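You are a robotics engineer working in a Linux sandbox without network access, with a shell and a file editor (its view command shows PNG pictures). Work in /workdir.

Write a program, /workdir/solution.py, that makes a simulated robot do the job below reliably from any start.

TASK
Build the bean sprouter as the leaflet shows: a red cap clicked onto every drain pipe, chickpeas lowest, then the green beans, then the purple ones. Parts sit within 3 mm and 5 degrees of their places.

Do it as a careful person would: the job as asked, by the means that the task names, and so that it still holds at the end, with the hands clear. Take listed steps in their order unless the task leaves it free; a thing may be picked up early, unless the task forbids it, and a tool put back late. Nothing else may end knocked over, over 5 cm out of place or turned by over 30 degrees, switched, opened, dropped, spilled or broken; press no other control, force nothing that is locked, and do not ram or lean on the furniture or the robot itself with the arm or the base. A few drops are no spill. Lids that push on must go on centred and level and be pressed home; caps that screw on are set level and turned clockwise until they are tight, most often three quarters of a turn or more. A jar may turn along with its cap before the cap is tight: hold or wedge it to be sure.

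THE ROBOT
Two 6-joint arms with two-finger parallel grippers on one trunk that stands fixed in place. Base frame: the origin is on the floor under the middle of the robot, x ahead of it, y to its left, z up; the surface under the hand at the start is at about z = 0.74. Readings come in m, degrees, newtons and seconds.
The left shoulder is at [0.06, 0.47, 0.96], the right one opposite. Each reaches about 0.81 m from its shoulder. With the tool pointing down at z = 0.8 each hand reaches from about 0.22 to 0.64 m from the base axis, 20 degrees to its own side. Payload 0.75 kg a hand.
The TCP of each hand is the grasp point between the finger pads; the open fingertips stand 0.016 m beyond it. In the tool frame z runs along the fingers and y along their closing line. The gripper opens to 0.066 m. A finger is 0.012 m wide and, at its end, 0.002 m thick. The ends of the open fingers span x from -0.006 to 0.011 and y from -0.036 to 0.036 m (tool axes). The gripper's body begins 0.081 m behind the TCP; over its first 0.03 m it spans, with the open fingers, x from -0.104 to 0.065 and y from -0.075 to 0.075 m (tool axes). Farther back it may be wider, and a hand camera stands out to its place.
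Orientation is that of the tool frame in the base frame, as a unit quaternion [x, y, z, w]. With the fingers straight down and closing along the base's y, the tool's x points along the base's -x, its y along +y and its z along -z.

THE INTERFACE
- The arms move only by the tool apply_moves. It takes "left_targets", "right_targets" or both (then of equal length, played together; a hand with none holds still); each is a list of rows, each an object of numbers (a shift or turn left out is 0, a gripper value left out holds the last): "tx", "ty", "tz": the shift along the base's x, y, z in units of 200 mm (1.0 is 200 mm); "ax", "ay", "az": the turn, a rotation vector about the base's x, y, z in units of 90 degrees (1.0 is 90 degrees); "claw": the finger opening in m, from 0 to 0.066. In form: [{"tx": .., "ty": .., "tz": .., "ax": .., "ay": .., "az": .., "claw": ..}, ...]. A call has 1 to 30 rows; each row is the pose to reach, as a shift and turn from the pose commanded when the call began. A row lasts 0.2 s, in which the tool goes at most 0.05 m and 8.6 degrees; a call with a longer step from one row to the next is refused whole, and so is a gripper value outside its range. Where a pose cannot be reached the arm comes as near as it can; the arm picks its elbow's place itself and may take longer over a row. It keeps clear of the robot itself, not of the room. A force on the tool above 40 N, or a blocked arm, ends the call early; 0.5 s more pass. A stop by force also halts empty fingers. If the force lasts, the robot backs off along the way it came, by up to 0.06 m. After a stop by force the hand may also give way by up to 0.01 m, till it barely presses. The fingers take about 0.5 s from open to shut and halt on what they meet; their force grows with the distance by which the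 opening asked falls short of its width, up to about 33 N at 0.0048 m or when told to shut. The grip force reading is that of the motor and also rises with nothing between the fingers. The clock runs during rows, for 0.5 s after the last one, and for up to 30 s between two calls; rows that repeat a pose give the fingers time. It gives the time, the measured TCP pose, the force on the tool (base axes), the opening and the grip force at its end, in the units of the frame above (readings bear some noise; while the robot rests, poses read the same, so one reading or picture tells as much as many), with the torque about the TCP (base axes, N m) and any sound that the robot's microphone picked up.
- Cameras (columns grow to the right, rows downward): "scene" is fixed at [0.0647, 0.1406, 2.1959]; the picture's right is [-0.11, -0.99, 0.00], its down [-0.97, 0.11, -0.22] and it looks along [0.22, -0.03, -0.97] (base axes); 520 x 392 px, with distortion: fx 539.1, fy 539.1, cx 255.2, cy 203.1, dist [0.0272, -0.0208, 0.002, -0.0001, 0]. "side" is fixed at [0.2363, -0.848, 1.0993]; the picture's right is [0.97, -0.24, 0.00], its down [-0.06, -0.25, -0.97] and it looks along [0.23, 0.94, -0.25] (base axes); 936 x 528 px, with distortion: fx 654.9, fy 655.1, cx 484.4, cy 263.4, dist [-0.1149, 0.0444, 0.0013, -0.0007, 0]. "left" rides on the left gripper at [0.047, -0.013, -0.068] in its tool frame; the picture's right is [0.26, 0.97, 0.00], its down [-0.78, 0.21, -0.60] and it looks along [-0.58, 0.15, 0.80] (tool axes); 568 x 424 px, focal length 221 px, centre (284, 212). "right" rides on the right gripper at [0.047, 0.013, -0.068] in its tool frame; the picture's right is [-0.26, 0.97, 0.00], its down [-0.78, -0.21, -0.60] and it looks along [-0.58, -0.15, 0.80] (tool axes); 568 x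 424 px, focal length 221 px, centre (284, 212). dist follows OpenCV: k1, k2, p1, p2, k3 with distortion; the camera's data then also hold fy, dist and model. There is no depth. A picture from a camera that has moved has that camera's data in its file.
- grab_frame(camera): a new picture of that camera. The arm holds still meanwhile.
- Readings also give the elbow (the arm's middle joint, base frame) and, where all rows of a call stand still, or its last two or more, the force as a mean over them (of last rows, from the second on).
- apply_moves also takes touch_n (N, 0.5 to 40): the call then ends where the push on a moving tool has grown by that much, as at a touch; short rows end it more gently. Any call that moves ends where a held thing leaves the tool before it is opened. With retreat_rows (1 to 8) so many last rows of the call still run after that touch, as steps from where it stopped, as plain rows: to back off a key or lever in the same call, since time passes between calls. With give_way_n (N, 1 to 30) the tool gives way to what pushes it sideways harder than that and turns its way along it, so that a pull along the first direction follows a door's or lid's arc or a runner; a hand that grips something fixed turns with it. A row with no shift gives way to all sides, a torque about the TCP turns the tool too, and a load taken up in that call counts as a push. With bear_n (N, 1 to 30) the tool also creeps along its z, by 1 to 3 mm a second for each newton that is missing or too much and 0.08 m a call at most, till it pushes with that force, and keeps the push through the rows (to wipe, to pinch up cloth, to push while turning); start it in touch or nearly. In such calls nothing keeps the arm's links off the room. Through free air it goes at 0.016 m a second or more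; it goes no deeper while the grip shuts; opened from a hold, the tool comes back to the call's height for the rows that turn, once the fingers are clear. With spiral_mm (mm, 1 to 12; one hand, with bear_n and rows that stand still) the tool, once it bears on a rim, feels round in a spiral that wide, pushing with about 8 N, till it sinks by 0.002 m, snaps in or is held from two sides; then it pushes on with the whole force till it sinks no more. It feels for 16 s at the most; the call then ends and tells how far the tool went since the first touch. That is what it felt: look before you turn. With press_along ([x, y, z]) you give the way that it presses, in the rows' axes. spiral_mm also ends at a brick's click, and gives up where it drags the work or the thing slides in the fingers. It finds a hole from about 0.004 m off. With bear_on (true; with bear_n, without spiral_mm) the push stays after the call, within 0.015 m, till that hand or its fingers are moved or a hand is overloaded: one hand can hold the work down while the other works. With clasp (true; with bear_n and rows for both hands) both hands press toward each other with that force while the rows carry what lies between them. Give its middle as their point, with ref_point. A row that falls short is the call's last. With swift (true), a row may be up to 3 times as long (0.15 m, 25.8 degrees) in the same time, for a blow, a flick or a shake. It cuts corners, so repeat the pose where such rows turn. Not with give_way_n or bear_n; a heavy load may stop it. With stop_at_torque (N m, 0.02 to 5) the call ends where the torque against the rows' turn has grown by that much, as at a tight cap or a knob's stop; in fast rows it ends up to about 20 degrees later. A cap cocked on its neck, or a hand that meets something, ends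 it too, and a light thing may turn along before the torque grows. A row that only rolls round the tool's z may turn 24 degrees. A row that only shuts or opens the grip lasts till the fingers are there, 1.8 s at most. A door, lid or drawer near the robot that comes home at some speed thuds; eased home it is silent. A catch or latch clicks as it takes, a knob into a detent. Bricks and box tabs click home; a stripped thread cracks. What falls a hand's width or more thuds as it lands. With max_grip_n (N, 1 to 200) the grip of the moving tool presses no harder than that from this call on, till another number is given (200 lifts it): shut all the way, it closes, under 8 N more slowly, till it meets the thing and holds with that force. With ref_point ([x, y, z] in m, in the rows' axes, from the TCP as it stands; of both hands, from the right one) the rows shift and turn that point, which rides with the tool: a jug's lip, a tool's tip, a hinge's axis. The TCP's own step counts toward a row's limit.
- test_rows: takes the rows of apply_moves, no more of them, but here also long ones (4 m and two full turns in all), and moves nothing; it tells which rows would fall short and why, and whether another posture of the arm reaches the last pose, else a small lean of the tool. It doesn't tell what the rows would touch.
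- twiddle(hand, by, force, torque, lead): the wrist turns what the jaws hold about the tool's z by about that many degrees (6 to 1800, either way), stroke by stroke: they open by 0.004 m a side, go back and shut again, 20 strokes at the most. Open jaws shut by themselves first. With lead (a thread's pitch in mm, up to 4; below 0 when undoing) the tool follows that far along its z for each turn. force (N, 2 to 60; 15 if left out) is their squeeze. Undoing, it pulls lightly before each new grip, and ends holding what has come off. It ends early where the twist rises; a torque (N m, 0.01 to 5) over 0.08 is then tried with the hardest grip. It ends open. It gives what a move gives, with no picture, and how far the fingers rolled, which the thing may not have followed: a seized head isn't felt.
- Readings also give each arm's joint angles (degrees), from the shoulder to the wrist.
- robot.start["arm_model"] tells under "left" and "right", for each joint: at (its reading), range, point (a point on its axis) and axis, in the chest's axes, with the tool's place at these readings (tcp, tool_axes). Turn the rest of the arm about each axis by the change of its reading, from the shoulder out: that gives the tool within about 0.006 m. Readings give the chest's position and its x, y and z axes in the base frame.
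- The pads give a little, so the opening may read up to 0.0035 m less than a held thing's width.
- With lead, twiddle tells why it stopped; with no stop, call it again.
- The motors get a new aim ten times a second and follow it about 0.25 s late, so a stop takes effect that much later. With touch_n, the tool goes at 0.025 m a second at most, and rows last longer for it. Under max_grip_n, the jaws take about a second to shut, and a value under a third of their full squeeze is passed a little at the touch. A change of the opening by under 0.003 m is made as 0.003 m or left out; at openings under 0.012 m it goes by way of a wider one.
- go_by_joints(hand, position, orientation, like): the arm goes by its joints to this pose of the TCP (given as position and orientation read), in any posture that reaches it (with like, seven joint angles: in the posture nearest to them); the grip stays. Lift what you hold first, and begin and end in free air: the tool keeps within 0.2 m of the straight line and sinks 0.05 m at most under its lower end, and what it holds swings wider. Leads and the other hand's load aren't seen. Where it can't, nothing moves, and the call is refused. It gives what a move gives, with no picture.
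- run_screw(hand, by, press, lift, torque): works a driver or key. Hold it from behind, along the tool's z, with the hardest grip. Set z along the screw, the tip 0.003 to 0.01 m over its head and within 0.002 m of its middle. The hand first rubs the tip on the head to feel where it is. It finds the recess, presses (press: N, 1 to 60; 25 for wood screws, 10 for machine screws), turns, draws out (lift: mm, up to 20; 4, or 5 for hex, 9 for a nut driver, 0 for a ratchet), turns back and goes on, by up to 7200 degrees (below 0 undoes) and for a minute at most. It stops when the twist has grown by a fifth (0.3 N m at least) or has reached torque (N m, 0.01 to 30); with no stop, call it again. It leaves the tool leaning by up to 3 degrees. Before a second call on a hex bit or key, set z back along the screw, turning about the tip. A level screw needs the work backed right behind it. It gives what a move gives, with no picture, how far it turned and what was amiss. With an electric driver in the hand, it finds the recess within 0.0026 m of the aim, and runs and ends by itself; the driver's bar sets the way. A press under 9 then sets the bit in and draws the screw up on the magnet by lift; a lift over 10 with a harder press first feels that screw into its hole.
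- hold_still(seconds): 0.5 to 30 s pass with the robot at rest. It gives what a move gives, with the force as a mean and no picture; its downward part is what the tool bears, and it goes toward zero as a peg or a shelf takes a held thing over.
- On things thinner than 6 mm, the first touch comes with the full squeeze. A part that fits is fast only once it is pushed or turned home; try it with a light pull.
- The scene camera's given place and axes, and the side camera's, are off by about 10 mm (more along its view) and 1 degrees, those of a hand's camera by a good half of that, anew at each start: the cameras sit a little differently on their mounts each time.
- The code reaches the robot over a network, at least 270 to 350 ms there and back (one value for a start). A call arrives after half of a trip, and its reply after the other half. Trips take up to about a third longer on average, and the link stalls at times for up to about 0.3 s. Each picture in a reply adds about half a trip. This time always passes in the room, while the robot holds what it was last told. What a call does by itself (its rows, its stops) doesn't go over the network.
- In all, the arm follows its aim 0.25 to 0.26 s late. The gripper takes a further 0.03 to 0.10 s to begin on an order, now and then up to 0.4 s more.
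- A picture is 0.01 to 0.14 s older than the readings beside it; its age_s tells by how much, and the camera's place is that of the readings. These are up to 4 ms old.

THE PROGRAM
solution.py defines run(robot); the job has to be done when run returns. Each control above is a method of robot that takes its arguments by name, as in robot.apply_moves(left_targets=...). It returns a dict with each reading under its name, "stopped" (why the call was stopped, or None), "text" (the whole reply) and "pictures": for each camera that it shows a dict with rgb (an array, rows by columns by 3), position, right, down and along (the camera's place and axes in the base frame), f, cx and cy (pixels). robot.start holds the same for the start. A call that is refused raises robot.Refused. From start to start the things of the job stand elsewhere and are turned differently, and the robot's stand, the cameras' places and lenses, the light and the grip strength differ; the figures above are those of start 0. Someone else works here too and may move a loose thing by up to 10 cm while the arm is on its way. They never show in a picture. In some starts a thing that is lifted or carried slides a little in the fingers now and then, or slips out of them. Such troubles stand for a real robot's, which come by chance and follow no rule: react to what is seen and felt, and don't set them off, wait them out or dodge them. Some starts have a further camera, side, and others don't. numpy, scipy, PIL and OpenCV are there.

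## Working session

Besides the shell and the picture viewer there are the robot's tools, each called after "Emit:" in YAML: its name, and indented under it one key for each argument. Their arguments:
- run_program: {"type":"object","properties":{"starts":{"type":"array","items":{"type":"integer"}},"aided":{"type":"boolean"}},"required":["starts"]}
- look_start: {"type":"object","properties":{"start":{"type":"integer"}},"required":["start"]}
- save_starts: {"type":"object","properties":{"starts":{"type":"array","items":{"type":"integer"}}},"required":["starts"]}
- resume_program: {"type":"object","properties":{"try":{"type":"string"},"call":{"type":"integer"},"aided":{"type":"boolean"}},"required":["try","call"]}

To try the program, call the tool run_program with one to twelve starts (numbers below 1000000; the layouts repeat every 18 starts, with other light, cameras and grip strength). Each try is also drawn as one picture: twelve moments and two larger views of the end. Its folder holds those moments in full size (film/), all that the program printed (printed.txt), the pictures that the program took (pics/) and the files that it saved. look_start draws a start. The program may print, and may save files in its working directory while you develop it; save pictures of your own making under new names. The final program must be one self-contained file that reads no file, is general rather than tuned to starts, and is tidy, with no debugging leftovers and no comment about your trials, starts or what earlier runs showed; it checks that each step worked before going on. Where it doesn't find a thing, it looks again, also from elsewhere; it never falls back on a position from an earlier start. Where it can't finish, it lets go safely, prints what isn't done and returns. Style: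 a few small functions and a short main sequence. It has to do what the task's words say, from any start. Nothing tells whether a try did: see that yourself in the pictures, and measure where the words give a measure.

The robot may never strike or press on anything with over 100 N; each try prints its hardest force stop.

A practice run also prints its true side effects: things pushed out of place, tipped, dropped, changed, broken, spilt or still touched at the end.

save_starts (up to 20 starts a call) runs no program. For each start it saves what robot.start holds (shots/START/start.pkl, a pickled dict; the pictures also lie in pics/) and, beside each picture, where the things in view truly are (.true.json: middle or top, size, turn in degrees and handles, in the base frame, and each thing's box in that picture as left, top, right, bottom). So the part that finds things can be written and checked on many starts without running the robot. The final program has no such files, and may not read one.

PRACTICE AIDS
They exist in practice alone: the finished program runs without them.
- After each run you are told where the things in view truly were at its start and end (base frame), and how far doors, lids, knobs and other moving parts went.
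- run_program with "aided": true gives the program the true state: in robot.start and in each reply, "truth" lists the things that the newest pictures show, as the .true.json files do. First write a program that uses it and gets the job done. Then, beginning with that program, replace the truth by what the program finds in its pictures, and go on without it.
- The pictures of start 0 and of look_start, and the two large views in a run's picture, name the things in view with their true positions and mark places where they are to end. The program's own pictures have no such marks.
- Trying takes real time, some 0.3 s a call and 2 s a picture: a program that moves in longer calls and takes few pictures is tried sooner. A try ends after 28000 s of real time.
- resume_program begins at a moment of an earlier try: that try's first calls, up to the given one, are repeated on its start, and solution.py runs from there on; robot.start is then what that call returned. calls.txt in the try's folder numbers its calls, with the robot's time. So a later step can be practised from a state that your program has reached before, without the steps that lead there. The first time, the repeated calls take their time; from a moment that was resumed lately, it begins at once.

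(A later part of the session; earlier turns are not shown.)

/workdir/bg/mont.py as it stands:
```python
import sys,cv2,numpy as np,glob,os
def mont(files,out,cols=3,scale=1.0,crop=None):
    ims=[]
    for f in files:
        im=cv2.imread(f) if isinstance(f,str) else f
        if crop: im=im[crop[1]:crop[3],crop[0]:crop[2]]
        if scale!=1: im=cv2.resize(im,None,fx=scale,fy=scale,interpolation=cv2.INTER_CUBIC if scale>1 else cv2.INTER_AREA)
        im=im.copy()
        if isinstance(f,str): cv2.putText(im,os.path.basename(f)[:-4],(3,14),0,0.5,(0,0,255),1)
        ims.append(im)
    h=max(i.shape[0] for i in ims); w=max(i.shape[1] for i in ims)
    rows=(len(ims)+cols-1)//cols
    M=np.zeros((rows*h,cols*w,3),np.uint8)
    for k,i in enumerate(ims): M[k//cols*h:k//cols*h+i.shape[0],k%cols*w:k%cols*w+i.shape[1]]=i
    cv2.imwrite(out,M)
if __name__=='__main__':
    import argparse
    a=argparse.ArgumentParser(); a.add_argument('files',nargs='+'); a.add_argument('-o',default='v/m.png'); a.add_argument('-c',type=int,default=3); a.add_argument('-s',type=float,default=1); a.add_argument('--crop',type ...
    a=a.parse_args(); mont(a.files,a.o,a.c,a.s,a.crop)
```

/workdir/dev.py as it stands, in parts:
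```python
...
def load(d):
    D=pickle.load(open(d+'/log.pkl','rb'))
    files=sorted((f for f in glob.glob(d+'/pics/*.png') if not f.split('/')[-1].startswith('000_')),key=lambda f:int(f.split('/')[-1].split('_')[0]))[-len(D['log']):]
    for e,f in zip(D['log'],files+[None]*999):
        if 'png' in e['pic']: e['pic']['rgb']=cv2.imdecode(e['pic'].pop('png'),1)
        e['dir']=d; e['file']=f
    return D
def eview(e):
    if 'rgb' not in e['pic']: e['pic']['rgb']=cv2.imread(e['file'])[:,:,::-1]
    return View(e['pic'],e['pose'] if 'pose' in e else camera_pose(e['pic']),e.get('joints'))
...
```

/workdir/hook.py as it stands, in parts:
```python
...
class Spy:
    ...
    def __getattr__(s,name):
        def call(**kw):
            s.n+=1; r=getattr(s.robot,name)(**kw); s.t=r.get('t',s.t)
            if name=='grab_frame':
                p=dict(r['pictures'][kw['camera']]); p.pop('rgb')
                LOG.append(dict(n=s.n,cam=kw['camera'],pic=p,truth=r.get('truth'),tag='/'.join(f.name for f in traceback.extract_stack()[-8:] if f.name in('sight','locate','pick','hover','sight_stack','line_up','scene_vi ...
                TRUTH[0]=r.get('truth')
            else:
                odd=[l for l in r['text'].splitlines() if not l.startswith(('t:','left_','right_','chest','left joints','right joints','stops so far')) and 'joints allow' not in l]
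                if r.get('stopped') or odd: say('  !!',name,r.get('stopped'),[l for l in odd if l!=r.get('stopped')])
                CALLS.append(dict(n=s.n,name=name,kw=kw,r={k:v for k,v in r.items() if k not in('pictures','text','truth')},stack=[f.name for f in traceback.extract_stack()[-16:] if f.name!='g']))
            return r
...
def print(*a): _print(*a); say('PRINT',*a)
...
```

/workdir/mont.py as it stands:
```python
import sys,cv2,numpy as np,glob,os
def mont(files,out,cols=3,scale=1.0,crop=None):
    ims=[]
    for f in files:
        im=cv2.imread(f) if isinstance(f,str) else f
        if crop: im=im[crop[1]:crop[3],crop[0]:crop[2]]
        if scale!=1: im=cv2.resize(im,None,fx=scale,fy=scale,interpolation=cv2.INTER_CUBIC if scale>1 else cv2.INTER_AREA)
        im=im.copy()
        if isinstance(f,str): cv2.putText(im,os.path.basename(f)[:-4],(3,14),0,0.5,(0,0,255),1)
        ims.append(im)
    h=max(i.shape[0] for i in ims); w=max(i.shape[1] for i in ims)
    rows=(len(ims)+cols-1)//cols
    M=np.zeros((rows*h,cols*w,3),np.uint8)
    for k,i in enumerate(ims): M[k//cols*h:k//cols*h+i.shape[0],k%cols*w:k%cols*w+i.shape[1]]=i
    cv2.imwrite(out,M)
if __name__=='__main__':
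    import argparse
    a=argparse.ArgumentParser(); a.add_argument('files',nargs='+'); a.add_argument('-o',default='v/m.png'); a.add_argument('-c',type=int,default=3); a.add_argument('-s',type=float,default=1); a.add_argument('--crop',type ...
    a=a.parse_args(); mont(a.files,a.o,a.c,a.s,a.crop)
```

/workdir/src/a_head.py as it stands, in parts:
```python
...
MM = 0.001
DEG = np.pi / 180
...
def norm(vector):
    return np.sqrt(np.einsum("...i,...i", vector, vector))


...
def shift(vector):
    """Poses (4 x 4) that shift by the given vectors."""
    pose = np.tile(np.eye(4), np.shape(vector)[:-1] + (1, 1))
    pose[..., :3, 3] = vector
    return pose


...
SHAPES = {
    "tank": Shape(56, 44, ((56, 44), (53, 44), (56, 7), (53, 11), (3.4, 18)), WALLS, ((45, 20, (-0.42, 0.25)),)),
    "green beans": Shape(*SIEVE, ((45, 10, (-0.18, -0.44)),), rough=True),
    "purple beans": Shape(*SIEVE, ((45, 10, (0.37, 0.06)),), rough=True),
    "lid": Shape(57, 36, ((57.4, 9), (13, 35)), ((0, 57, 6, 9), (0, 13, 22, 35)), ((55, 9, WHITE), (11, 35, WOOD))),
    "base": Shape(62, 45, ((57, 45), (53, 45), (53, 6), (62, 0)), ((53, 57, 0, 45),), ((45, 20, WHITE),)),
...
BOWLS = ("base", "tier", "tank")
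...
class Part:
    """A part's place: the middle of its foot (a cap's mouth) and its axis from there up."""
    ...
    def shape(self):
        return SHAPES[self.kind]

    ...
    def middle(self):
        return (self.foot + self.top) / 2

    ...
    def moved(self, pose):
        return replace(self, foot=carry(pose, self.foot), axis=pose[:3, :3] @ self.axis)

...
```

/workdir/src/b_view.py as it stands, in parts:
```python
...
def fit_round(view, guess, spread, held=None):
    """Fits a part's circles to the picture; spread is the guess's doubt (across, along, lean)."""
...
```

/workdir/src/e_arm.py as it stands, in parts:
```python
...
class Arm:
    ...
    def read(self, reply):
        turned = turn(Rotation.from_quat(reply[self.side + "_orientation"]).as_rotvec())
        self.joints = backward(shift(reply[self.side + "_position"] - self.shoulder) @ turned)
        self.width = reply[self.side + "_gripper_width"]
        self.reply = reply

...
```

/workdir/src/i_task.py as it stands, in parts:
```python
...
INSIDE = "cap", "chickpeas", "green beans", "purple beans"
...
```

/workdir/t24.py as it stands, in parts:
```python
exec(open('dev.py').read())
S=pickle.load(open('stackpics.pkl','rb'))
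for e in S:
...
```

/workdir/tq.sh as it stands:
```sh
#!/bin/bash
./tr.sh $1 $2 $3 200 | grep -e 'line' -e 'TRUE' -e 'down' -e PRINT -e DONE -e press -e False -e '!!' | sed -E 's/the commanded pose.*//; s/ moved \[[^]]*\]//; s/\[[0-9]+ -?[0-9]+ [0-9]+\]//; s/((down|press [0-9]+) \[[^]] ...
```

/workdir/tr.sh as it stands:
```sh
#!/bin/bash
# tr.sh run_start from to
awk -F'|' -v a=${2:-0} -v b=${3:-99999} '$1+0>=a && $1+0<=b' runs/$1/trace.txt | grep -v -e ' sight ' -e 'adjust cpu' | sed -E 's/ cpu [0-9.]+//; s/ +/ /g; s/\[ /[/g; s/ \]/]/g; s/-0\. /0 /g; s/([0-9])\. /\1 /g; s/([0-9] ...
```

View /workdir/v/m.png

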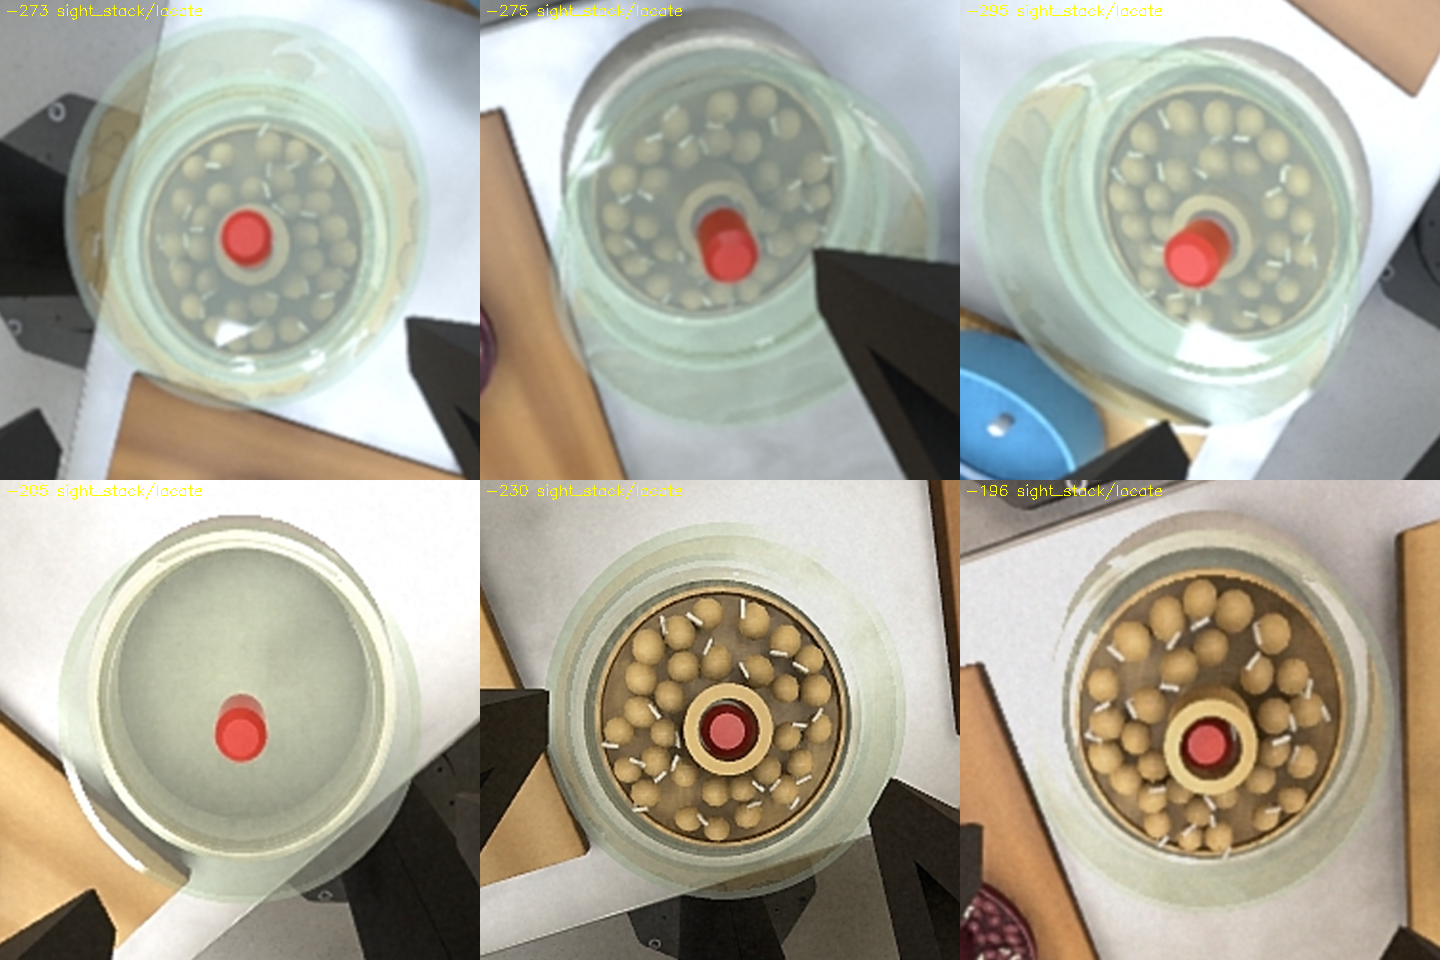

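```bash
cd /workdir && export OMP_NUM_THREADS=1 OPENBLAS_NUM_THREADS=1; cat > t25.py <<'E'
exec(open('dev.py').read())
S=pickle.load(open('stackpics.pkl','rb'))
OFF={('0','left'):[9.2,-4.1,-1.7],('0','right'):[10.1,-1.9,-.4],('7','left'):[2,-3.9,-.4],('7','right'):[3.1,-2.1,-.4],('3','left'):[6,1.3,1.4],('3','right'):[5,.2,1],('10','left'):[-.3,0,0],('10','right'):[1,0,2]}
def off(e): return np.array(OFF[e['run'][9:],e['cam']])*MM
tier=SHAPES['tier']; tank=SHAPES['tank']
V={'old':lambda s:s,'cap':lambda s:replace(s,circles=s.circles[:-1]+((6,28),)),'cap2':lambda s:replace(s,circles=s.circles[:3]+((6,28),)),'cap3':lambda s:replace(s,circles=s.circles[:2]+((6,28),))}
if __name__=='__main__':
  rng=np.random.default_rng(1); R={k:[] for k in V}
  for e in S:
    t=Part(**e['t']); T=[Part(**p) for p in e['T']]
    if 'sight_stack' not in e['tag'] or t.quality>1 or t.kind=='base': continue
    if not any(p.kind=='cap' and norm(p.foot-t.foot)<.007 for p in T): continue
    v=eview(e); t=t.moved(shift(off(e)))
    for rep in range(2):
      g=t.moved(shift(rng.normal(size=3)*[2.5,2.5,1]*MM))
      for k,f in V.items():
        SHAPES['tier'],SHAPES['tank']=f(tier),f(tank); r=fit_round(v,g,(4*MM,2*MM,.7*DEG)); R[k].append(np.r_[(r.top-t.top)/MM,r.quality,r.lean/DEG])
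  for k,r in R.items():
    r=np.array(r); d=norm(r[:,:2]); print(k,len(r),'err',np.percentile(d,[50,90,100]),'z',np.percentile(abs(r[:,2]),[50,90,100]),'q',np.percentile(r[:,3],[0,10,50])*100)
E
time python3 t25.py
```

```text
old 58 err [0.6 1.9 2.8] z [0.2 0.7 2. ] q [40.3 44.8 51.3]
cap 58 err [0.6 1.7 2.1] z [0.2 0.7 1.1] q [46.9 50.8 58.9]
cap2 58 err [0.6 1.7 2.1] z [0.2 0.6 1.2] q [43.5 51.4 62.9]
cap3 58 err [0.7 1.7 2.1] z [0.2 0.5 1.2] q [42.5 53.  68.5]
real	0m39.519s
user	0m38.833s
sys	0m1.034s
```

```bash
cd /workdir && export OMP_NUM_THREADS=1 OPENBLAS_NUM_THREADS=1; cat > t26.py <<'E'
exec(open('t25.py').read().split("if __name__")[0])
rng=np.random.default_rng(1); prev=None; out=[]
for e in S:
    t=Part(**e['t']); T=[Part(**p) for p in e['T']]
    if e['tag']!='locate' or t.kind=='base': continue
    below=[p for p in T if p.kind in BOWLS and norm((p.foot-t.foot)[:2])<.04 and p.middle[2]<t.middle[2]-(.02 if t.kind not in INSIDE else -.01) and p.quality<2]
    if not below: continue
    b=max(below,key=lambda p:p.foot[2]); rise=4 if t.kind in INSIDE else 39 if b.kind=='base' else 38
    key=(e['run'],tuple((t.middle*500).round()),t.quality)
    if key==prev: continue
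    prev=key
    seat=Part(t.kind,b.foot+rise*MM*Z+off(e)+rng.normal(size=3)*MM*[1.5,1.5,.7],Z); v=eview(e)
    flat=fit_round(v,seat,(4*MM,1.5*MM,.7*DEG)); free=fit_round(v,replace(seat,foot=seat.foot+3*MM*Z),(5*MM,5*MM,7*DEG))
    out.append((t.kind,t.quality,'%s %d %s t%d %s| flat q%.2f l%.1f z%.1f | free q%.2f l%.1f z%.1f'%(e['run'][9:],e['n'],t.kind[:5],t.quality,((t.middle-b.foot)/MM-Z*(rise+t.shape.height/2)).round().astype(int),flat.quality,flat.lean/DEG,(flat.middle-seat.middle)[2]/MM,free.quality,free.lean/DEG,(free.middle-seat.middle)[2]/MM)))
for o in sorted(out): print(o[2])
E
time python3 t26.py
```

```text
0 218 chick t0 [0 1 0]| flat q0.87 l0.3 z-0.5 | free q0.87 l0.6 z-0.5
10 222 chick t0 [ 0 -1  0]| flat q0.92 l0.3 z-0.0 | free q0.92 l0.5 z0.1
3 188 chick t0 [0 1 0]| flat q0.93 l0.4 z-0.6 | free q0.93 l0.6 z-0.7
7 194 chick t0 [0 1 0]| flat q0.88 l0.3 z-0.1 | free q0.89 l0.6 z-0.0
0 318 green t0 [1 1 0]| flat q0.75 l0.3 z0.8 | free q0.75 l0.7 z1.1
3 290 green t0 [0 1 0]| flat q0.80 l0.2 z0.5 | free q0.81 l0.3 z0.7
3 310 green t0 [1 1 0]| flat q0.78 l0.3 z0.1 | free q0.81 l1.7 z2.8
7 314 green t0 [1 0 0]| flat q0.74 l0.4 z0.3 | free q0.75 l1.1 z0.0
10 1051 green t5 [ 4  2 41]| flat q0.32 l0.1 z-0.5 | free q0.35 l7.5 z6.8
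10 1067 green t5 [ 3  3 41]| flat q0.37 l0.1 z-0.0 | free q0.41 l16.9 z6.4
10 940 green t5 [ 3  2 41]| flat q0.38 l0.1 z0.5 | free q0.45 l3.8 z11.5
10 958 green t5 [ 2  0 41]| flat q0.36 l0.1 z-0.2 | free q0.43 l12.9 z8.7
10 975 green t5 [ 3  3 41]| flat q0.37 l0.3 z0.5 | free q0.47 l14.4 z6.7
10 994 green t5 [ 3  2 41]| flat q0.34 l0.3 z1.1 | free q0.41 l17.8 z9.6
10 1033 green t6 [ 4  3 41]| flat q0.33 l0.2 z0.6 | free q0.35 l10.0 z2.1
10 1174 green t6 [ 4  3 41]| flat q0.30 l0.2 z-0.1 | free q0.34 l4.6 z8.1
10 1273 green t6 [ 3  4 41]| flat q0.31 l0.1 z0.1 | free q0.36 l12.8 z10.9
10 1358 green t6 [ 3  3 41]| flat q0.34 l0.1 z1.0 | free q0.44 l15.1 z12.5
10 1487 green t6 [ 3  4 41]| flat q0.34 l0.1 z-0.4 | free q0.47 l5.2 z14.1
10 1557 green t6 [ 3  2 41]| flat q0.36 l0.2 z-0.1 | free q0.44 l14.6 z10.2
10 1084 green t7 [ 4  3 41]| flat q0.35 l0.1 z0.5 | free q0.33 l11.5 z7.6
10 1224 green t7 [ 3  3 41]| flat q0.35 l0.2 z0.6 | free q0.47 l22.1 z6.7
10 1291 green t7 [ 3  4 41]| flat q0.38 l0.1 z1.3 | free q0.52 l18.6 z11.4
10 1323 green t7 [ 3  4 41]| flat q0.36 l0.2 z0.6 | free q0.36 l9.5 z7.8
10 1341 green t7 [ 4  3 41]| flat q0.36 l0.1 z0.4 | free q0.47 l10.7 z12.8
10 1377 green t7 [ 2  3 41]| flat q0.35 l0.0 z0.1 | free q0.44 l20.4 z10.1
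10 1393 green t7 [ 1  2 41]| flat q0.35 l0.1 z0.9 | free q0.46 l4.8 z14.8
10 1412 green t7 [ 2  1 41]| flat q0.33 l0.1 z0.7 | free q0.49 l15.3 z12.3
10 1430 green t7 [ 2  1 41]| flat q0.36 l0.0 z-0.0 | free q0.46 l11.7 z11.1
10 1447 green t7 [ 3  2 41]| flat q0.37 l0.1 z0.8 | free q0.47 l14.8 z11.7
10 1468 green t7 [ 1  1 40]| flat q0.38 l0.4 z0.9 | free q0.49 l11.7 z12.4
10 1504 green t7 [ 3  3 41]| flat q0.36 l0.1 z0.1 | free q0.44 l16.9 z10.2
10 1521 green t7 [ 2  3 41]| flat q0.32 l0.0 z0.1 | free q0.45 l4.4 z15.2
10 1539 green t7 [ 3  4 41]| flat q0.36 l0.3 z-0.3 | free q0.49 l4.9 z15.4
10 885 green t7 [ 3  4 41]| flat q0.37 l0.1 z0.5 | free q0.42 l14.7 z2.2
10 922 green t7 [ 3  1 41]| flat q0.37 l0.3 z0.8 | free q0.43 l17.1 z7.3
10 1104 green t8 [ 4  4 41]| flat q0.23 l0.1 z-0.1 | free q0.41 l11.6 z12.7
10 1121 green t8 [ 5  2 41]| flat q0.36 l0.1 z-0.0 | free q0.40 l12.7 z11.8
10 1137 green t8 [ 4  3 41]| flat q0.34 l0.0 z0.0 | free q0.42 l17.3 z8.1
10 1190 green t8 [ 3  5 41]| flat q0.33 l0.2 z0.8 | free q0.45 l3.4 z15.6
10 1208 green t8 [ 3  4 41]| flat q0.35 l0.1 z0.4 | free q0.48 l11.3 z12.7
10 1240 green t8 [ 4  4 41]| flat q0.30 l0.1 z-0.1 | free q0.46 l13.1 z13.4
10 1256 green t8 [ 2  4 41]| flat q0.34 l0.2 z0.7 | free q0.39 l4.1 z1.8
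10 1305 green t8 [ 2  2 41]| flat q0.35 l0.2 z0.7 | free q0.46 l10.6 z12.8
10 1575 green t8 [ 3  4 41]| flat q0.33 l0.1 z-0.2 | free q0.33 l7.1 z7.8
0 506 lid t0 [-1  0  0]| flat q0.68 l0.3 z-0.2 | free q0.68 l0.5 z-0.2
7 630 lid t0 [-1  1  0]| flat q0.78 l0.5 z0.1 | free q0.77 l0.8 z0.1
0 409 purpl t0 [0 0 0]| flat q0.70 l0.3 z2.2 | free q0.64 l0.4 z2.8
0 429 purpl t0 [ 1 -2  0]| flat q0.73 l0.6 z-0.6 | free q0.83 l2.0 z0.5
3 413 purpl t0 [ 1 -1  0]| flat q0.79 l0.7 z1.4 | free q0.80 l1.5 z1.6
3 432 purpl t0 [ 1 -2  0]| flat q0.70 l0.3 z-0.4 | free q0.79 l1.5 z2.1
3 448 purpl t0 [ 0 -1  0]| flat q0.74 l0.4 z0.6 | free q0.82 l1.4 z3.5
3 465 purpl t0 [0 0 0]| flat q0.74 l0.4 z0.5 | free q0.83 l1.4 z3.1
3 497 purpl t0 [ 1 -2  0]| flat q0.80 l0.6 z1.3 | free q0.81 l1.3 z1.5
7 411 purpl t0 [0 2 0]| flat q0.73 l0.1 z2.1 | free q0.73 l0.3 z2.7
7 430 purpl t0 [ 1 -1  0]| flat q0.78 l0.5 z2.1 | free q0.80 l1.1 z2.8
7 448 purpl t0 [ 1 -1  0]| flat q0.82 l0.7 z1.8 | free q0.81 l1.4 z2.1
7 465 purpl t0 [ 2 -1  0]| flat q0.65 l0.7 z0.2 | free q0.80 l1.3 z2.9
7 503 purpl t0 [0 0 0]| flat q0.78 l0.6 z1.4 | free q0.79 l1.2 z1.8
7 521 purpl t0 [2 1 0]| flat q0.77 l0.6 z1.8 | free q0.79 l1.3 z2.2
0 454 tank t0 [-1  0  0]| flat q0.85 l0.1 z-0.7 | free q0.85 l0.3 z-0.7
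3 559 tank t0 [-1  1  0]| flat q0.77 l0.3 z-0.9 | free q0.77 l0.3 z-0.9
7 565 tank t0 [0 0 0]| flat q0.82 l0.2 z-0.5 | free q0.82 l0.4 z-0.4
3 1172 tank t5 [ 2 -1  3]| flat q0.59 l1.1 z2.7 | free q0.77 l5.2 z2.8
3 1328 tank t5 [2 0 3]| flat q0.64 l1.1 z3.8 | free q0.81 l5.1 z3.6
3 576 tank t5 [ 2 -1  3]| flat q0.61 l1.5 z4.7 | free q0.80 l5.0 z4.2
3 592 tank t5 [ 1 -2  3]| flat q0.64 l1.6 z3.8 | free q0.80 l4.4 z3.4
3 624 tank t5 [ 2 -1  3]| flat q0.56 l1.3 z4.1 | free q0.74 l5.0 z3.7
3 641 tank t5 [ 2 -2  3]| flat q0.67 l1.5 z2.6 | free q0.82 l4.8 z2.1
3 811 tank t5 [3 1 3]| flat q0.58 l0.2 z1.6 | free q0.80 l5.0 z3.0
3 657 tank t6 [ 2 -1  3]| flat q0.55 l0.0 z2.0 | free q0.80 l5.6 z4.3
3 795 tank t6 [3 0 3]| flat q0.59 l1.1 z3.3 | free q0.79 l5.4 z2.7
3 1013 tank t7 [ 2 -1  3]| flat q0.50 l0.7 z3.0 | free q0.79 l6.8 z3.6
3 608 tank t7 [ 2 -3  3]| flat q0.57 l0.2 z1.9 | free q0.80 l6.7 z2.5
3 675 tank t7 [ 4 -2  3]| flat q0.55 l0.8 z3.1 | free q0.78 l6.6 z3.5
3 761 tank t7 [ 3 -1  3]| flat q0.56 l0.8 z3.3 | free q0.82 l6.3 z3.6
3 1119 tank t8 [ 5 -3  3]| flat q0.53 l0.6 z1.5 | free q0.79 l7.9 z1.7
3 1296 tank t8 [ 4 -3  3]| flat q0.53 l0.6 z1.9 | free q0.81 l7.7 z2.4
3 1346 tank t8 [ 4 -1  3]| flat q0.53 l0.6 z3.0 | free q0.76 l7.7 z3.3
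3 695 tank t8 [ 3 -2  3]| flat q0.58 l0.4 z0.9 | free q0.78 l7.7 z3.1
3 711 tank t8 [ 3 -2  3]| flat q0.53 l0.6 z1.7 | free q0.78 l7.4 z2.2
3 745 tank t8 [ 3 -3  3]| flat q0.59 l0.3 z0.9 | free q0.78 l8.0 z3.0
3 831 tank t8 [ 4 -3  3]| flat q0.58 l0.1 z3.4 | free q0.81 l8.0 z4.2
3 863 tank t8 [ 3 -3  3]| flat q0.43 l0.6 z0.7 | free q0.78 l8.3 z2.1
3 997 tank t8 [ 4 -3  3]| flat q0.53 l0.6 z1.6 | free q0.76 l7.5 z1.9
3 1031 tank t9 [ 4 -2  3]| flat q0.58 l0.2 z1.2 | free q0.79 l8.3 z3.4
3 1188 tank t9 [ 5 -3  3]| flat q0.59 l0.2 z1.0 | free q0.79 l9.1 z3.1
3 1204 tank t9 [ 4 -3  3]| flat q0.59 l0.2 z1.2 | free q0.81 l9.0 z3.6
3 1362 tank t9 [ 5 -3  3]| flat q0.56 l0.1 z0.9 | free q0.79 l9.1 z3.1
3 777 tank t9 [ 5 -2  3]| flat q0.52 l0.8 z3.6 | free q0.78 l8.5 z3.8
3 895 tank t9 [ 4 -4  3]| flat q0.54 l0.2 z0.3 | free q0.77 l9.1 z3.1
3 912 tank t9 [ 4 -3  3]| flat q0.59 l0.2 z0.0 | free q0.79 l8.8 z2.5
3 981 tank t9 [ 4 -3  3]| flat q0.59 l0.2 z0.8 | free q0.79 l9.1 z3.4
3 1080 tank t10 [ 5 -2  3]| flat q0.59 l0.1 z1.1 | free q0.79 l9.9 z2.7
3 1154 tank t10 [ 4 -4  3]| flat q0.54 l0.2 z0.7 | free q0.78 l9.2 z3.9
3 1242 tank t10 [ 5 -2  3]| flat q0.59 l0.1 z0.7 | free q0.80 l9.7 z2.3
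3 1258 tank t10 [ 5 -1  3]| flat q0.58 l0.2 z1.9 | free q0.78 l9.7 z3.5
3 1312 tank t10 [ 6 -3  3]| flat q0.59 l0.3 z2.4 | free q0.79 l9.9 z4.6
3 1064 tank t11 [ 5 -3  3]| flat q0.58 l0.4 z0.6 | free q0.79 l11.2 z2.1
3 1103 tank t11 [ 4 -2  3]| flat q0.57 l0.2 z1.1 | free q0.79 l10.4 z2.9
3 1221 tank t11 [ 4 -2  3]| flat q0.59 l0.2 z1.4 | free q0.78 l10.8 z3.2
3 1277 tank t11 [ 6 -2  3]| flat q0.58 l0.1 z1.0 | free q0.79 l10.2 z2.8
3 879 tank t11 [ 3 -3  3]| flat q0.49 l0.3 z1.4 | free q0.73 l11.1 z4.6
3 1047 tank t12 [ 5 -1  3]| flat q0.56 l0.5 z2.7 | free q0.78 l11.5 z4.5
3 1136 tank t12 [ 4 -2  3]| flat q0.57 l0.3 z0.9 | free q0.79 l11.1 z3.0
3 847 tank t12 [ 4 -3  3]| flat q0.59 l0.3 z1.7 | free q0.78 l11.1 z3.6
3 965 tank t12 [ 4 -3  3]| flat q0.58 l0.4 z0.4 | free q0.80 l11.2 z2.7
3 945 tank t13 [ 4 -3  3]| flat q0.55 l0.6 z0.6 | free q0.79 l12.8 z3.1
3 929 tank t14 [ 5 -5  4]| flat q0.50 l0.2 z1.4 | free q0.79 l14.1 z3.3
0 108 tier t0 [-1  0  0]| flat q0.64 l0.3 z0.9 | free q0.64 l2.2 z3.5
0 244 tier t0 [-1  0  0]| flat q0.58 l0.2 z-0.5 | free q0.59 l0.9 z-0.5
0 344 tier t0 [ 0 -1  0]| flat q0.65 l0.5 z0.2 | free q0.64 l1.2 z0.7
10 144 tier t0 [1 0 0]| flat q0.60 l0.4 z1.4 | free q0.58 l0.5 z1.7
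3 104 tier t0 [-1  1  0]| flat q0.53 l0.4 z1.6 | free q0.58 l2.2 z2.5
3 121 tier t0 [-1  0  0]| flat q0.63 l0.2 z0.8 | free q0.63 l0.5 z1.0
3 216 tier t0 [ 0 -1  0]| flat q0.54 l0.0 z1.0 | free q0.55 l0.2 z1.2
3 335 tier t0 [0 1 0]| flat q0.62 l0.3 z0.3 | free q0.63 l0.8 z0.6
7 128 tier t0 [ 0 -1  0]| flat q0.65 l0.4 z1.1 | free q0.69 l1.1 z1.7
7 222 tier t0 [ 0 -1  0]| flat q0.65 l0.1 z-0.6 | free q0.65 l0.1 z-0.6
7 341 tier t0 [0 0 0]| flat q0.62 l0.1 z0.4 | free q0.62 l0.2 z0.5
10 246 tier t8 [ 3 -1  3]| flat q0.43 l0.4 z2.3 | free q0.51 l8.2 z4.3
10 281 tier t8 [4 1 3]| flat q0.47 l0.4 z1.2 | free q0.53 l7.5 z3.1
10 265 tier t9 [5 2 3]| flat q0.52 l0.5 z0.5 | free q0.57 l8.2 z3.2
10 572 tier t9 [4 4 3]| flat q0.50 l0.3 z1.1 | free q0.51 l11.2 z4.1
10 298 tier t10 [4 3 3]| flat q0.51 l0.4 z2.1 | free q0.58 l10.0 z3.5
10 315 tier t11 [5 5 3]| flat q0.52 l0.2 z1.6 | free q0.57 l10.2 z4.3
10 371 tier t11 [5 5 4]| flat q0.47 l0.3 z3.5 | free q0.55 l10.1 z5.4
10 481 tier t11 [7 4 3]| flat q0.49 l0.3 z2.5 | free q0.58 l10.5 z4.2
10 499 tier t11 [5 5 3]| flat q0.45 l0.2 z1.1 | free q0.54 l8.3 z2.1
10 556 tier t11 [5 4 3]| flat q0.52 l0.0 z1.7 | free q0.60 l10.1 z3.9
10 708 tier t11 [4 6 4]| flat q0.48 l0.2 z1.3 | free q0.56 l10.6 z4.3
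10 410 tier t12 [6 6 4]| flat q0.49 l0.4 z2.3 | free q0.51 l5.6 z5.2
10 591 tier t12 [5 6 4]| flat q0.53 l0.1 z0.7 | free q0.57 l10.6 z3.4
10 659 tier t12 [5 5 4]| flat q0.47 l0.3 z1.5 | free q0.66 l12.4 z3.8
10 332 tier t13 [5 4 3]| flat q0.49 l0.3 z0.7 | free q0.55 l12.3 z3.6
10 515 tier t13 [6 5 4]| flat q0.49 l0.2 z2.9 | free q0.57 l11.8 z4.2
10 348 tier t14 [5 6 4]| flat q0.52 l0.4 z1.7 | free q0.57 l13.3 z4.1
10 533 tier t14 [6 5 4]| flat q0.43 l0.5 z-2.0 | free q0.46 l4.1 z1.2
10 642 tier t14 [5 6 4]| flat q0.44 l0.5 z2.0 | free q0.53 l13.7 z3.9
10 429 tier t15 [5 5 3]| flat q0.51 l0.1 z0.6 | free q0.59 l14.8 z4.1
10 445 tier t16 [6 5 4]| flat q0.50 l0.3 z1.5 | free q0.54 l15.0 z4.4
10 387 tier t17 [5 6 3]| flat q0.43 l0.3 z1.4 | free q0.47 l7.9 z4.5
10 464 tier t17 [7 5 3]| flat q0.48 l0.5 z0.8 | free q0.46 l0.9 z6.3
10 607 tier t17 [5 6 3]| flat q0.42 l0.1 z1.4 | free q0.54 l16.6 z2.7
10 624 tier t17 [6 7 4]| flat q0.43 l0.3 z-0.2 | free q0.45 l2.2 z-0.2
10 726 tier t17 [5 6 3]| flat q0.39 l0.1 z1.9 | free q0.44 l6.7 z4.1
10 677 tier t20 [ 5 13  6]| flat q0.35 l0.9 z1.9 | free q0.48 l8.1 z-4.6
real	1m16.350s
user	1m15.513s
sys	0m1.470s
```

```bash
cd /workdir && export OMP_NUM_THREADS=1 OPENBLAS_NUM_THREADS=1; cat > t27.py <<'E'
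exec(open('dev.py').read())
for r in sys.argv[1:]:
    D=load('runs/'+r); print(r)
    for c in D['calls']:
        if c['n']<125 and c['name']=='apply_moves' and ('pick' in c['stack'] or 'hover' in c['stack'] or 'let_go' in c['stack']):
            s='left' if 'left_targets' in c['kw'] else 'right'; R=c['r']
            if R[s+'_gripper_width']<.012 and R[s+'_gripper_width']>.005:
                j=np.array(R[s+'_joint angles']); print(' ',c['n'],s[0],[f for f in c['stack'] if f in('pick','hover','let_go','travel','grip')],np.array(R[s+'_position'])*1000,j[[1,3,5]],'F',R[s+'_force'],(R['stopped'] or '')[:20],'dz %.0f'%(c['kw'][s+'_targets'][-1]['tz']*200))
E
python3 t27.py 017_start10 017_start3 017_start0 017_start7 | cut -c1-170; ./tq.sh 017_start10 60 125
```

```text
017_start10
  69 r ['pick', 'grip'] [ 603.9 -144.4  777.1] [61.8 44.3 59.1] F [-0.4, -0.7, -0.3]  dz 0
  70 r ['pick'] [ 593.1 -149.5  790.1] [61.5 41.5 66.7] F [10.2, 6.9, -8.3]  dz 61
  72 r ['hover', 'travel'] [ 585.8 -151.2  807.8] [61.3 38.  73.3] F [3.5, 1.8, -4.2] stopped in row 5 (ri dz 3
  73 r ['let_go'] [ 591.1 -148.9  850.5] [60.8 30.9 79.9] F [15.1, 9.1, -6.7]  dz 86
  74 r ['let_go', 'hover', 'travel'] [ 557.7 -137.6  829.3] [60.4 35.5 81.7] F [-4.5, -3.4, -3.8] stopped in row 6 (ri dz -35
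  89 r ['pick', 'grip'] [520.  -81.1 782.2] [59.6 46.9 67. ] F [4.1, 3.9, 1.9]  dz 0
  90 r ['pick'] [508.7 -87.6 796.3] [59.2 44.5 74.2] F [9.8, 6.8, -10.5]  dz 60
  92 r ['hover', 'travel'] [501.5 -92.  815.8] [59.1 41.  81.3] F [2.6, 1.8, -3.6] stopped in row 5 (ri dz 6
  93 r ['let_go'] [501.5 -91.8 843.6] [58.8 36.2 87. ] F [2.6, 2.0, -3.8] stopped in row 8 (ri dz 84
  94 r ['let_go', 'hover', 'travel'] [480.8 -94.  830. ] [58.8 39.1 88.7] F [-5.2, -4.8, -5.6] stopped in row 8 (ri dz 24
  105 r ['pick', 'grip'] [ 479.4 -120.   778.3] [51.8 62.  66.5] F [1.2, 1.3, -0.1]  dz 0
  106 r ['pick'] [ 474.7 -123.2  828.2] [47.2 60.8 73.7] F [5.4, 4.0, -5.3]  dz 59
  108 r ['hover', 'travel'] [ 334.4 -102.4  837.7] [28.6 93.2 56.1] F [-0.4, 0.6, -5.3]  dz -3
  109 r ['hover'] [ 333.9 -103.5  818.4] [30.4 94.4 53.1] F [1.4, 0.8, -4.2]  dz -19
017_start3
  70 l ['pick', 'grip'] [508.5 142.6 781.4] [54.9 55.1 71.8] F [-3.7, 2.0, 0.3]  dz 0
  71 l ['pick'] [505.1 145.2 829.3] [51.2 52.9 79.1] F [6.3, -3.9, -5.5]  dz 61
  73 l ['hover', 'travel'] [323.8 154.1 841.1] [ 22.4 103.   55.3] F [0.9, -0.8, -4.6]  dz -4
  74 l ['hover'] [324.  153.9 822.7] [ 24.5 103.9  52.3] F [-0.8, -0.2, -5.2]  dz -18
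017_start0
  70 l ['pick', 'grip'] [448.5 104.3 775.3] [49.8 66.6 64.6] F [-0.7, 1.4, -0.3]  dz 0
  71 l ['pick'] [447.2 106.  823.8] [45.8 64.4 71.9] F [2.1, -1.5, -5.6]  dz 61
  73 l ['hover', 'travel'] [314.   94.1 837.5] [29.3 92.  59.3] F [-0.9, 0.5, -4.5]  dz 0
  74 l ['hover'] [309.9  96.8 817.1] [31.  93.5 56.7] F [-0.8, 0.4, -5.4]  dz -19
017_start7
  90 l ['pick', 'grip'] [318.8  50.7 777.6] [39.9 85.7 51.3] F [-0.2, -0.6, -0.9]  dz 0
  91 l ['pick'] [316.9  55.3 829.7] [34.3 84.6 59.2] F [1.3, -1.5, -4.5]  dz 59
  93 l ['hover', 'travel'] [272.9  64.8 836.6] [28.  94.5 54.4] F [0.0, -0.4, -3.4]  dz 2
  94 l ['hover'] [273.5  65.1 819.5] [29.7 95.3 51.7] F [-0.1, -0.9, -5.0]  dz -17
72 !! apply_moves stopped in row 5 (right hand): the arm was blocked; 
72 PRINT base: the right arm was stopped: stopped in row 5 (right hand): the arm was blocked; 
74 !! apply_moves stopped in row 6 (right hand): the arm was blocked; 
92 !! apply_moves stopped in row 5 (right hand): the arm was blocked; 
92 PRINT base: the right arm was stopped: stopped in row 5 (right hand): the arm was blocked; 
93 !! apply_moves stopped in row 8 (right hand): the arm was blocked; 
94 !! apply_moves stopped in row 8 (right hand): the arm was blocked; 
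115 down [0.4 1.6 2.3] False
119 DONE base real 406
```

```bash
cd /workdir && grep -h -B4 -A14 "left the" runs/017_start*/trace.txt | cut -c1-190 | head -40; grep -c "left the" runs/01*/trace.txt
```

```text
1297|2484   refit right True green beans [376. -75. 840.] lean 7.2 q 0.82 err [0.8 1.4 1.8] tilt 7 moved [0.  0.9 0.3] TRUE rel [0. 2. 4.] tilt 7 cpu 0.19
1298|2486    settle 0 [-0.3  0.1  2.3] [-0.  -0.1  0.1]
1299|2489    settle 0 [ 0.4  1.1 -1.1] [ 0.1 -0.   0. ]
1300|2490    grip 0.00 27.30
1301|2492   !! apply_moves stopped in row 6 (right hand): the held thing left the tool; the commanded pose is now the measured one []
1301|2492 PRINT green beans: the right arm was stopped: stopped in row 6 (right hand): the held thing left the tool; the commanded pose is now the measured one
1302|2494    grip 12.00 12.10
1305|2498   refit right True green beans [375. -78. 839.] lean 7.4 q 0.80 err [1.4 0.5 1.3] tilt 8 moved [2.  1.9 5.4] TRUE rel [ 0. -1.  4.] tilt 8 cpu 0.87
1305|2498   plan green beans 0.90 right tilt 7
1307|2501   refit right True green beans [375. -77. 839.] lean 7.7 q 0.82 err [1.3 0.6 1.2] tilt 8 moved [-0.1  0.2 -0.1] TRUE rel [ 0. -1.  4.] tilt 8 cpu 0.18
1309|2506    settle 1 [-1.8 -1.3  1.7] [-0.2  0.1  0.1]
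1311|2510    settle 1 [ 0.3  0.8 -0.3] [ 0.1 -0.4  0.1]
1312|2511    grip 0.00 27.10
1314|2514   held green beans [375. -78. 900.] lean 7.4 q 0.54 err [-0.4 -0.5  5.3] tilt 8 shift [ 1.3  1.  -3.6] [-0.3  0.3  0. ] w 27.10
1317|2519   held green beans [377. -75. 864.] lean 1.1 q 0.73 err [1.1 1.2 2.7] tilt 1 shift [-1.6 -0.4  3. ] [ 0.7 -0.1 -0. ] w 27.10
1317|2519   stack moved [1.4 2.  0. ]
1317|2519   line tilt 0 tier [376. -76. 840.] lean 0.3 q 0.47 err [ 2.1  1.9 -2.4] tilt 6 moved [1.4 2.  1.6] TRUE rel [ 2.  2. 27.] tilt 1 est [ 1.1  1.5 32. ]
1318|2521    settle 1 [-0.4 -0.2  0.9] [ 0.2 -0.1 -0.2]
1319|2524    down [ 0.  -0.1  5.7] [ 0.5 -0.3  0.1] False
1320|2526    grip 37.71 38.10
runs/014_start0/trace.txt:0
runs/014_start12/trace.txt:0
runs/014_start7/trace.txt:0
runs/014_start8/trace.txt:0
runs/015_start0/trace.txt:0
runs/015_start12/trace.txt:0
runs/015_start7/trace.txt:0
runs/015_start8/trace.txt:0
runs/016_start8/trace.txt:0
runs/017_start0/trace.txt:0
runs/017_start10/trace.txt:2
runs/017_start3/trace.txt:0
runs/017_start7/trace.txt:0
```

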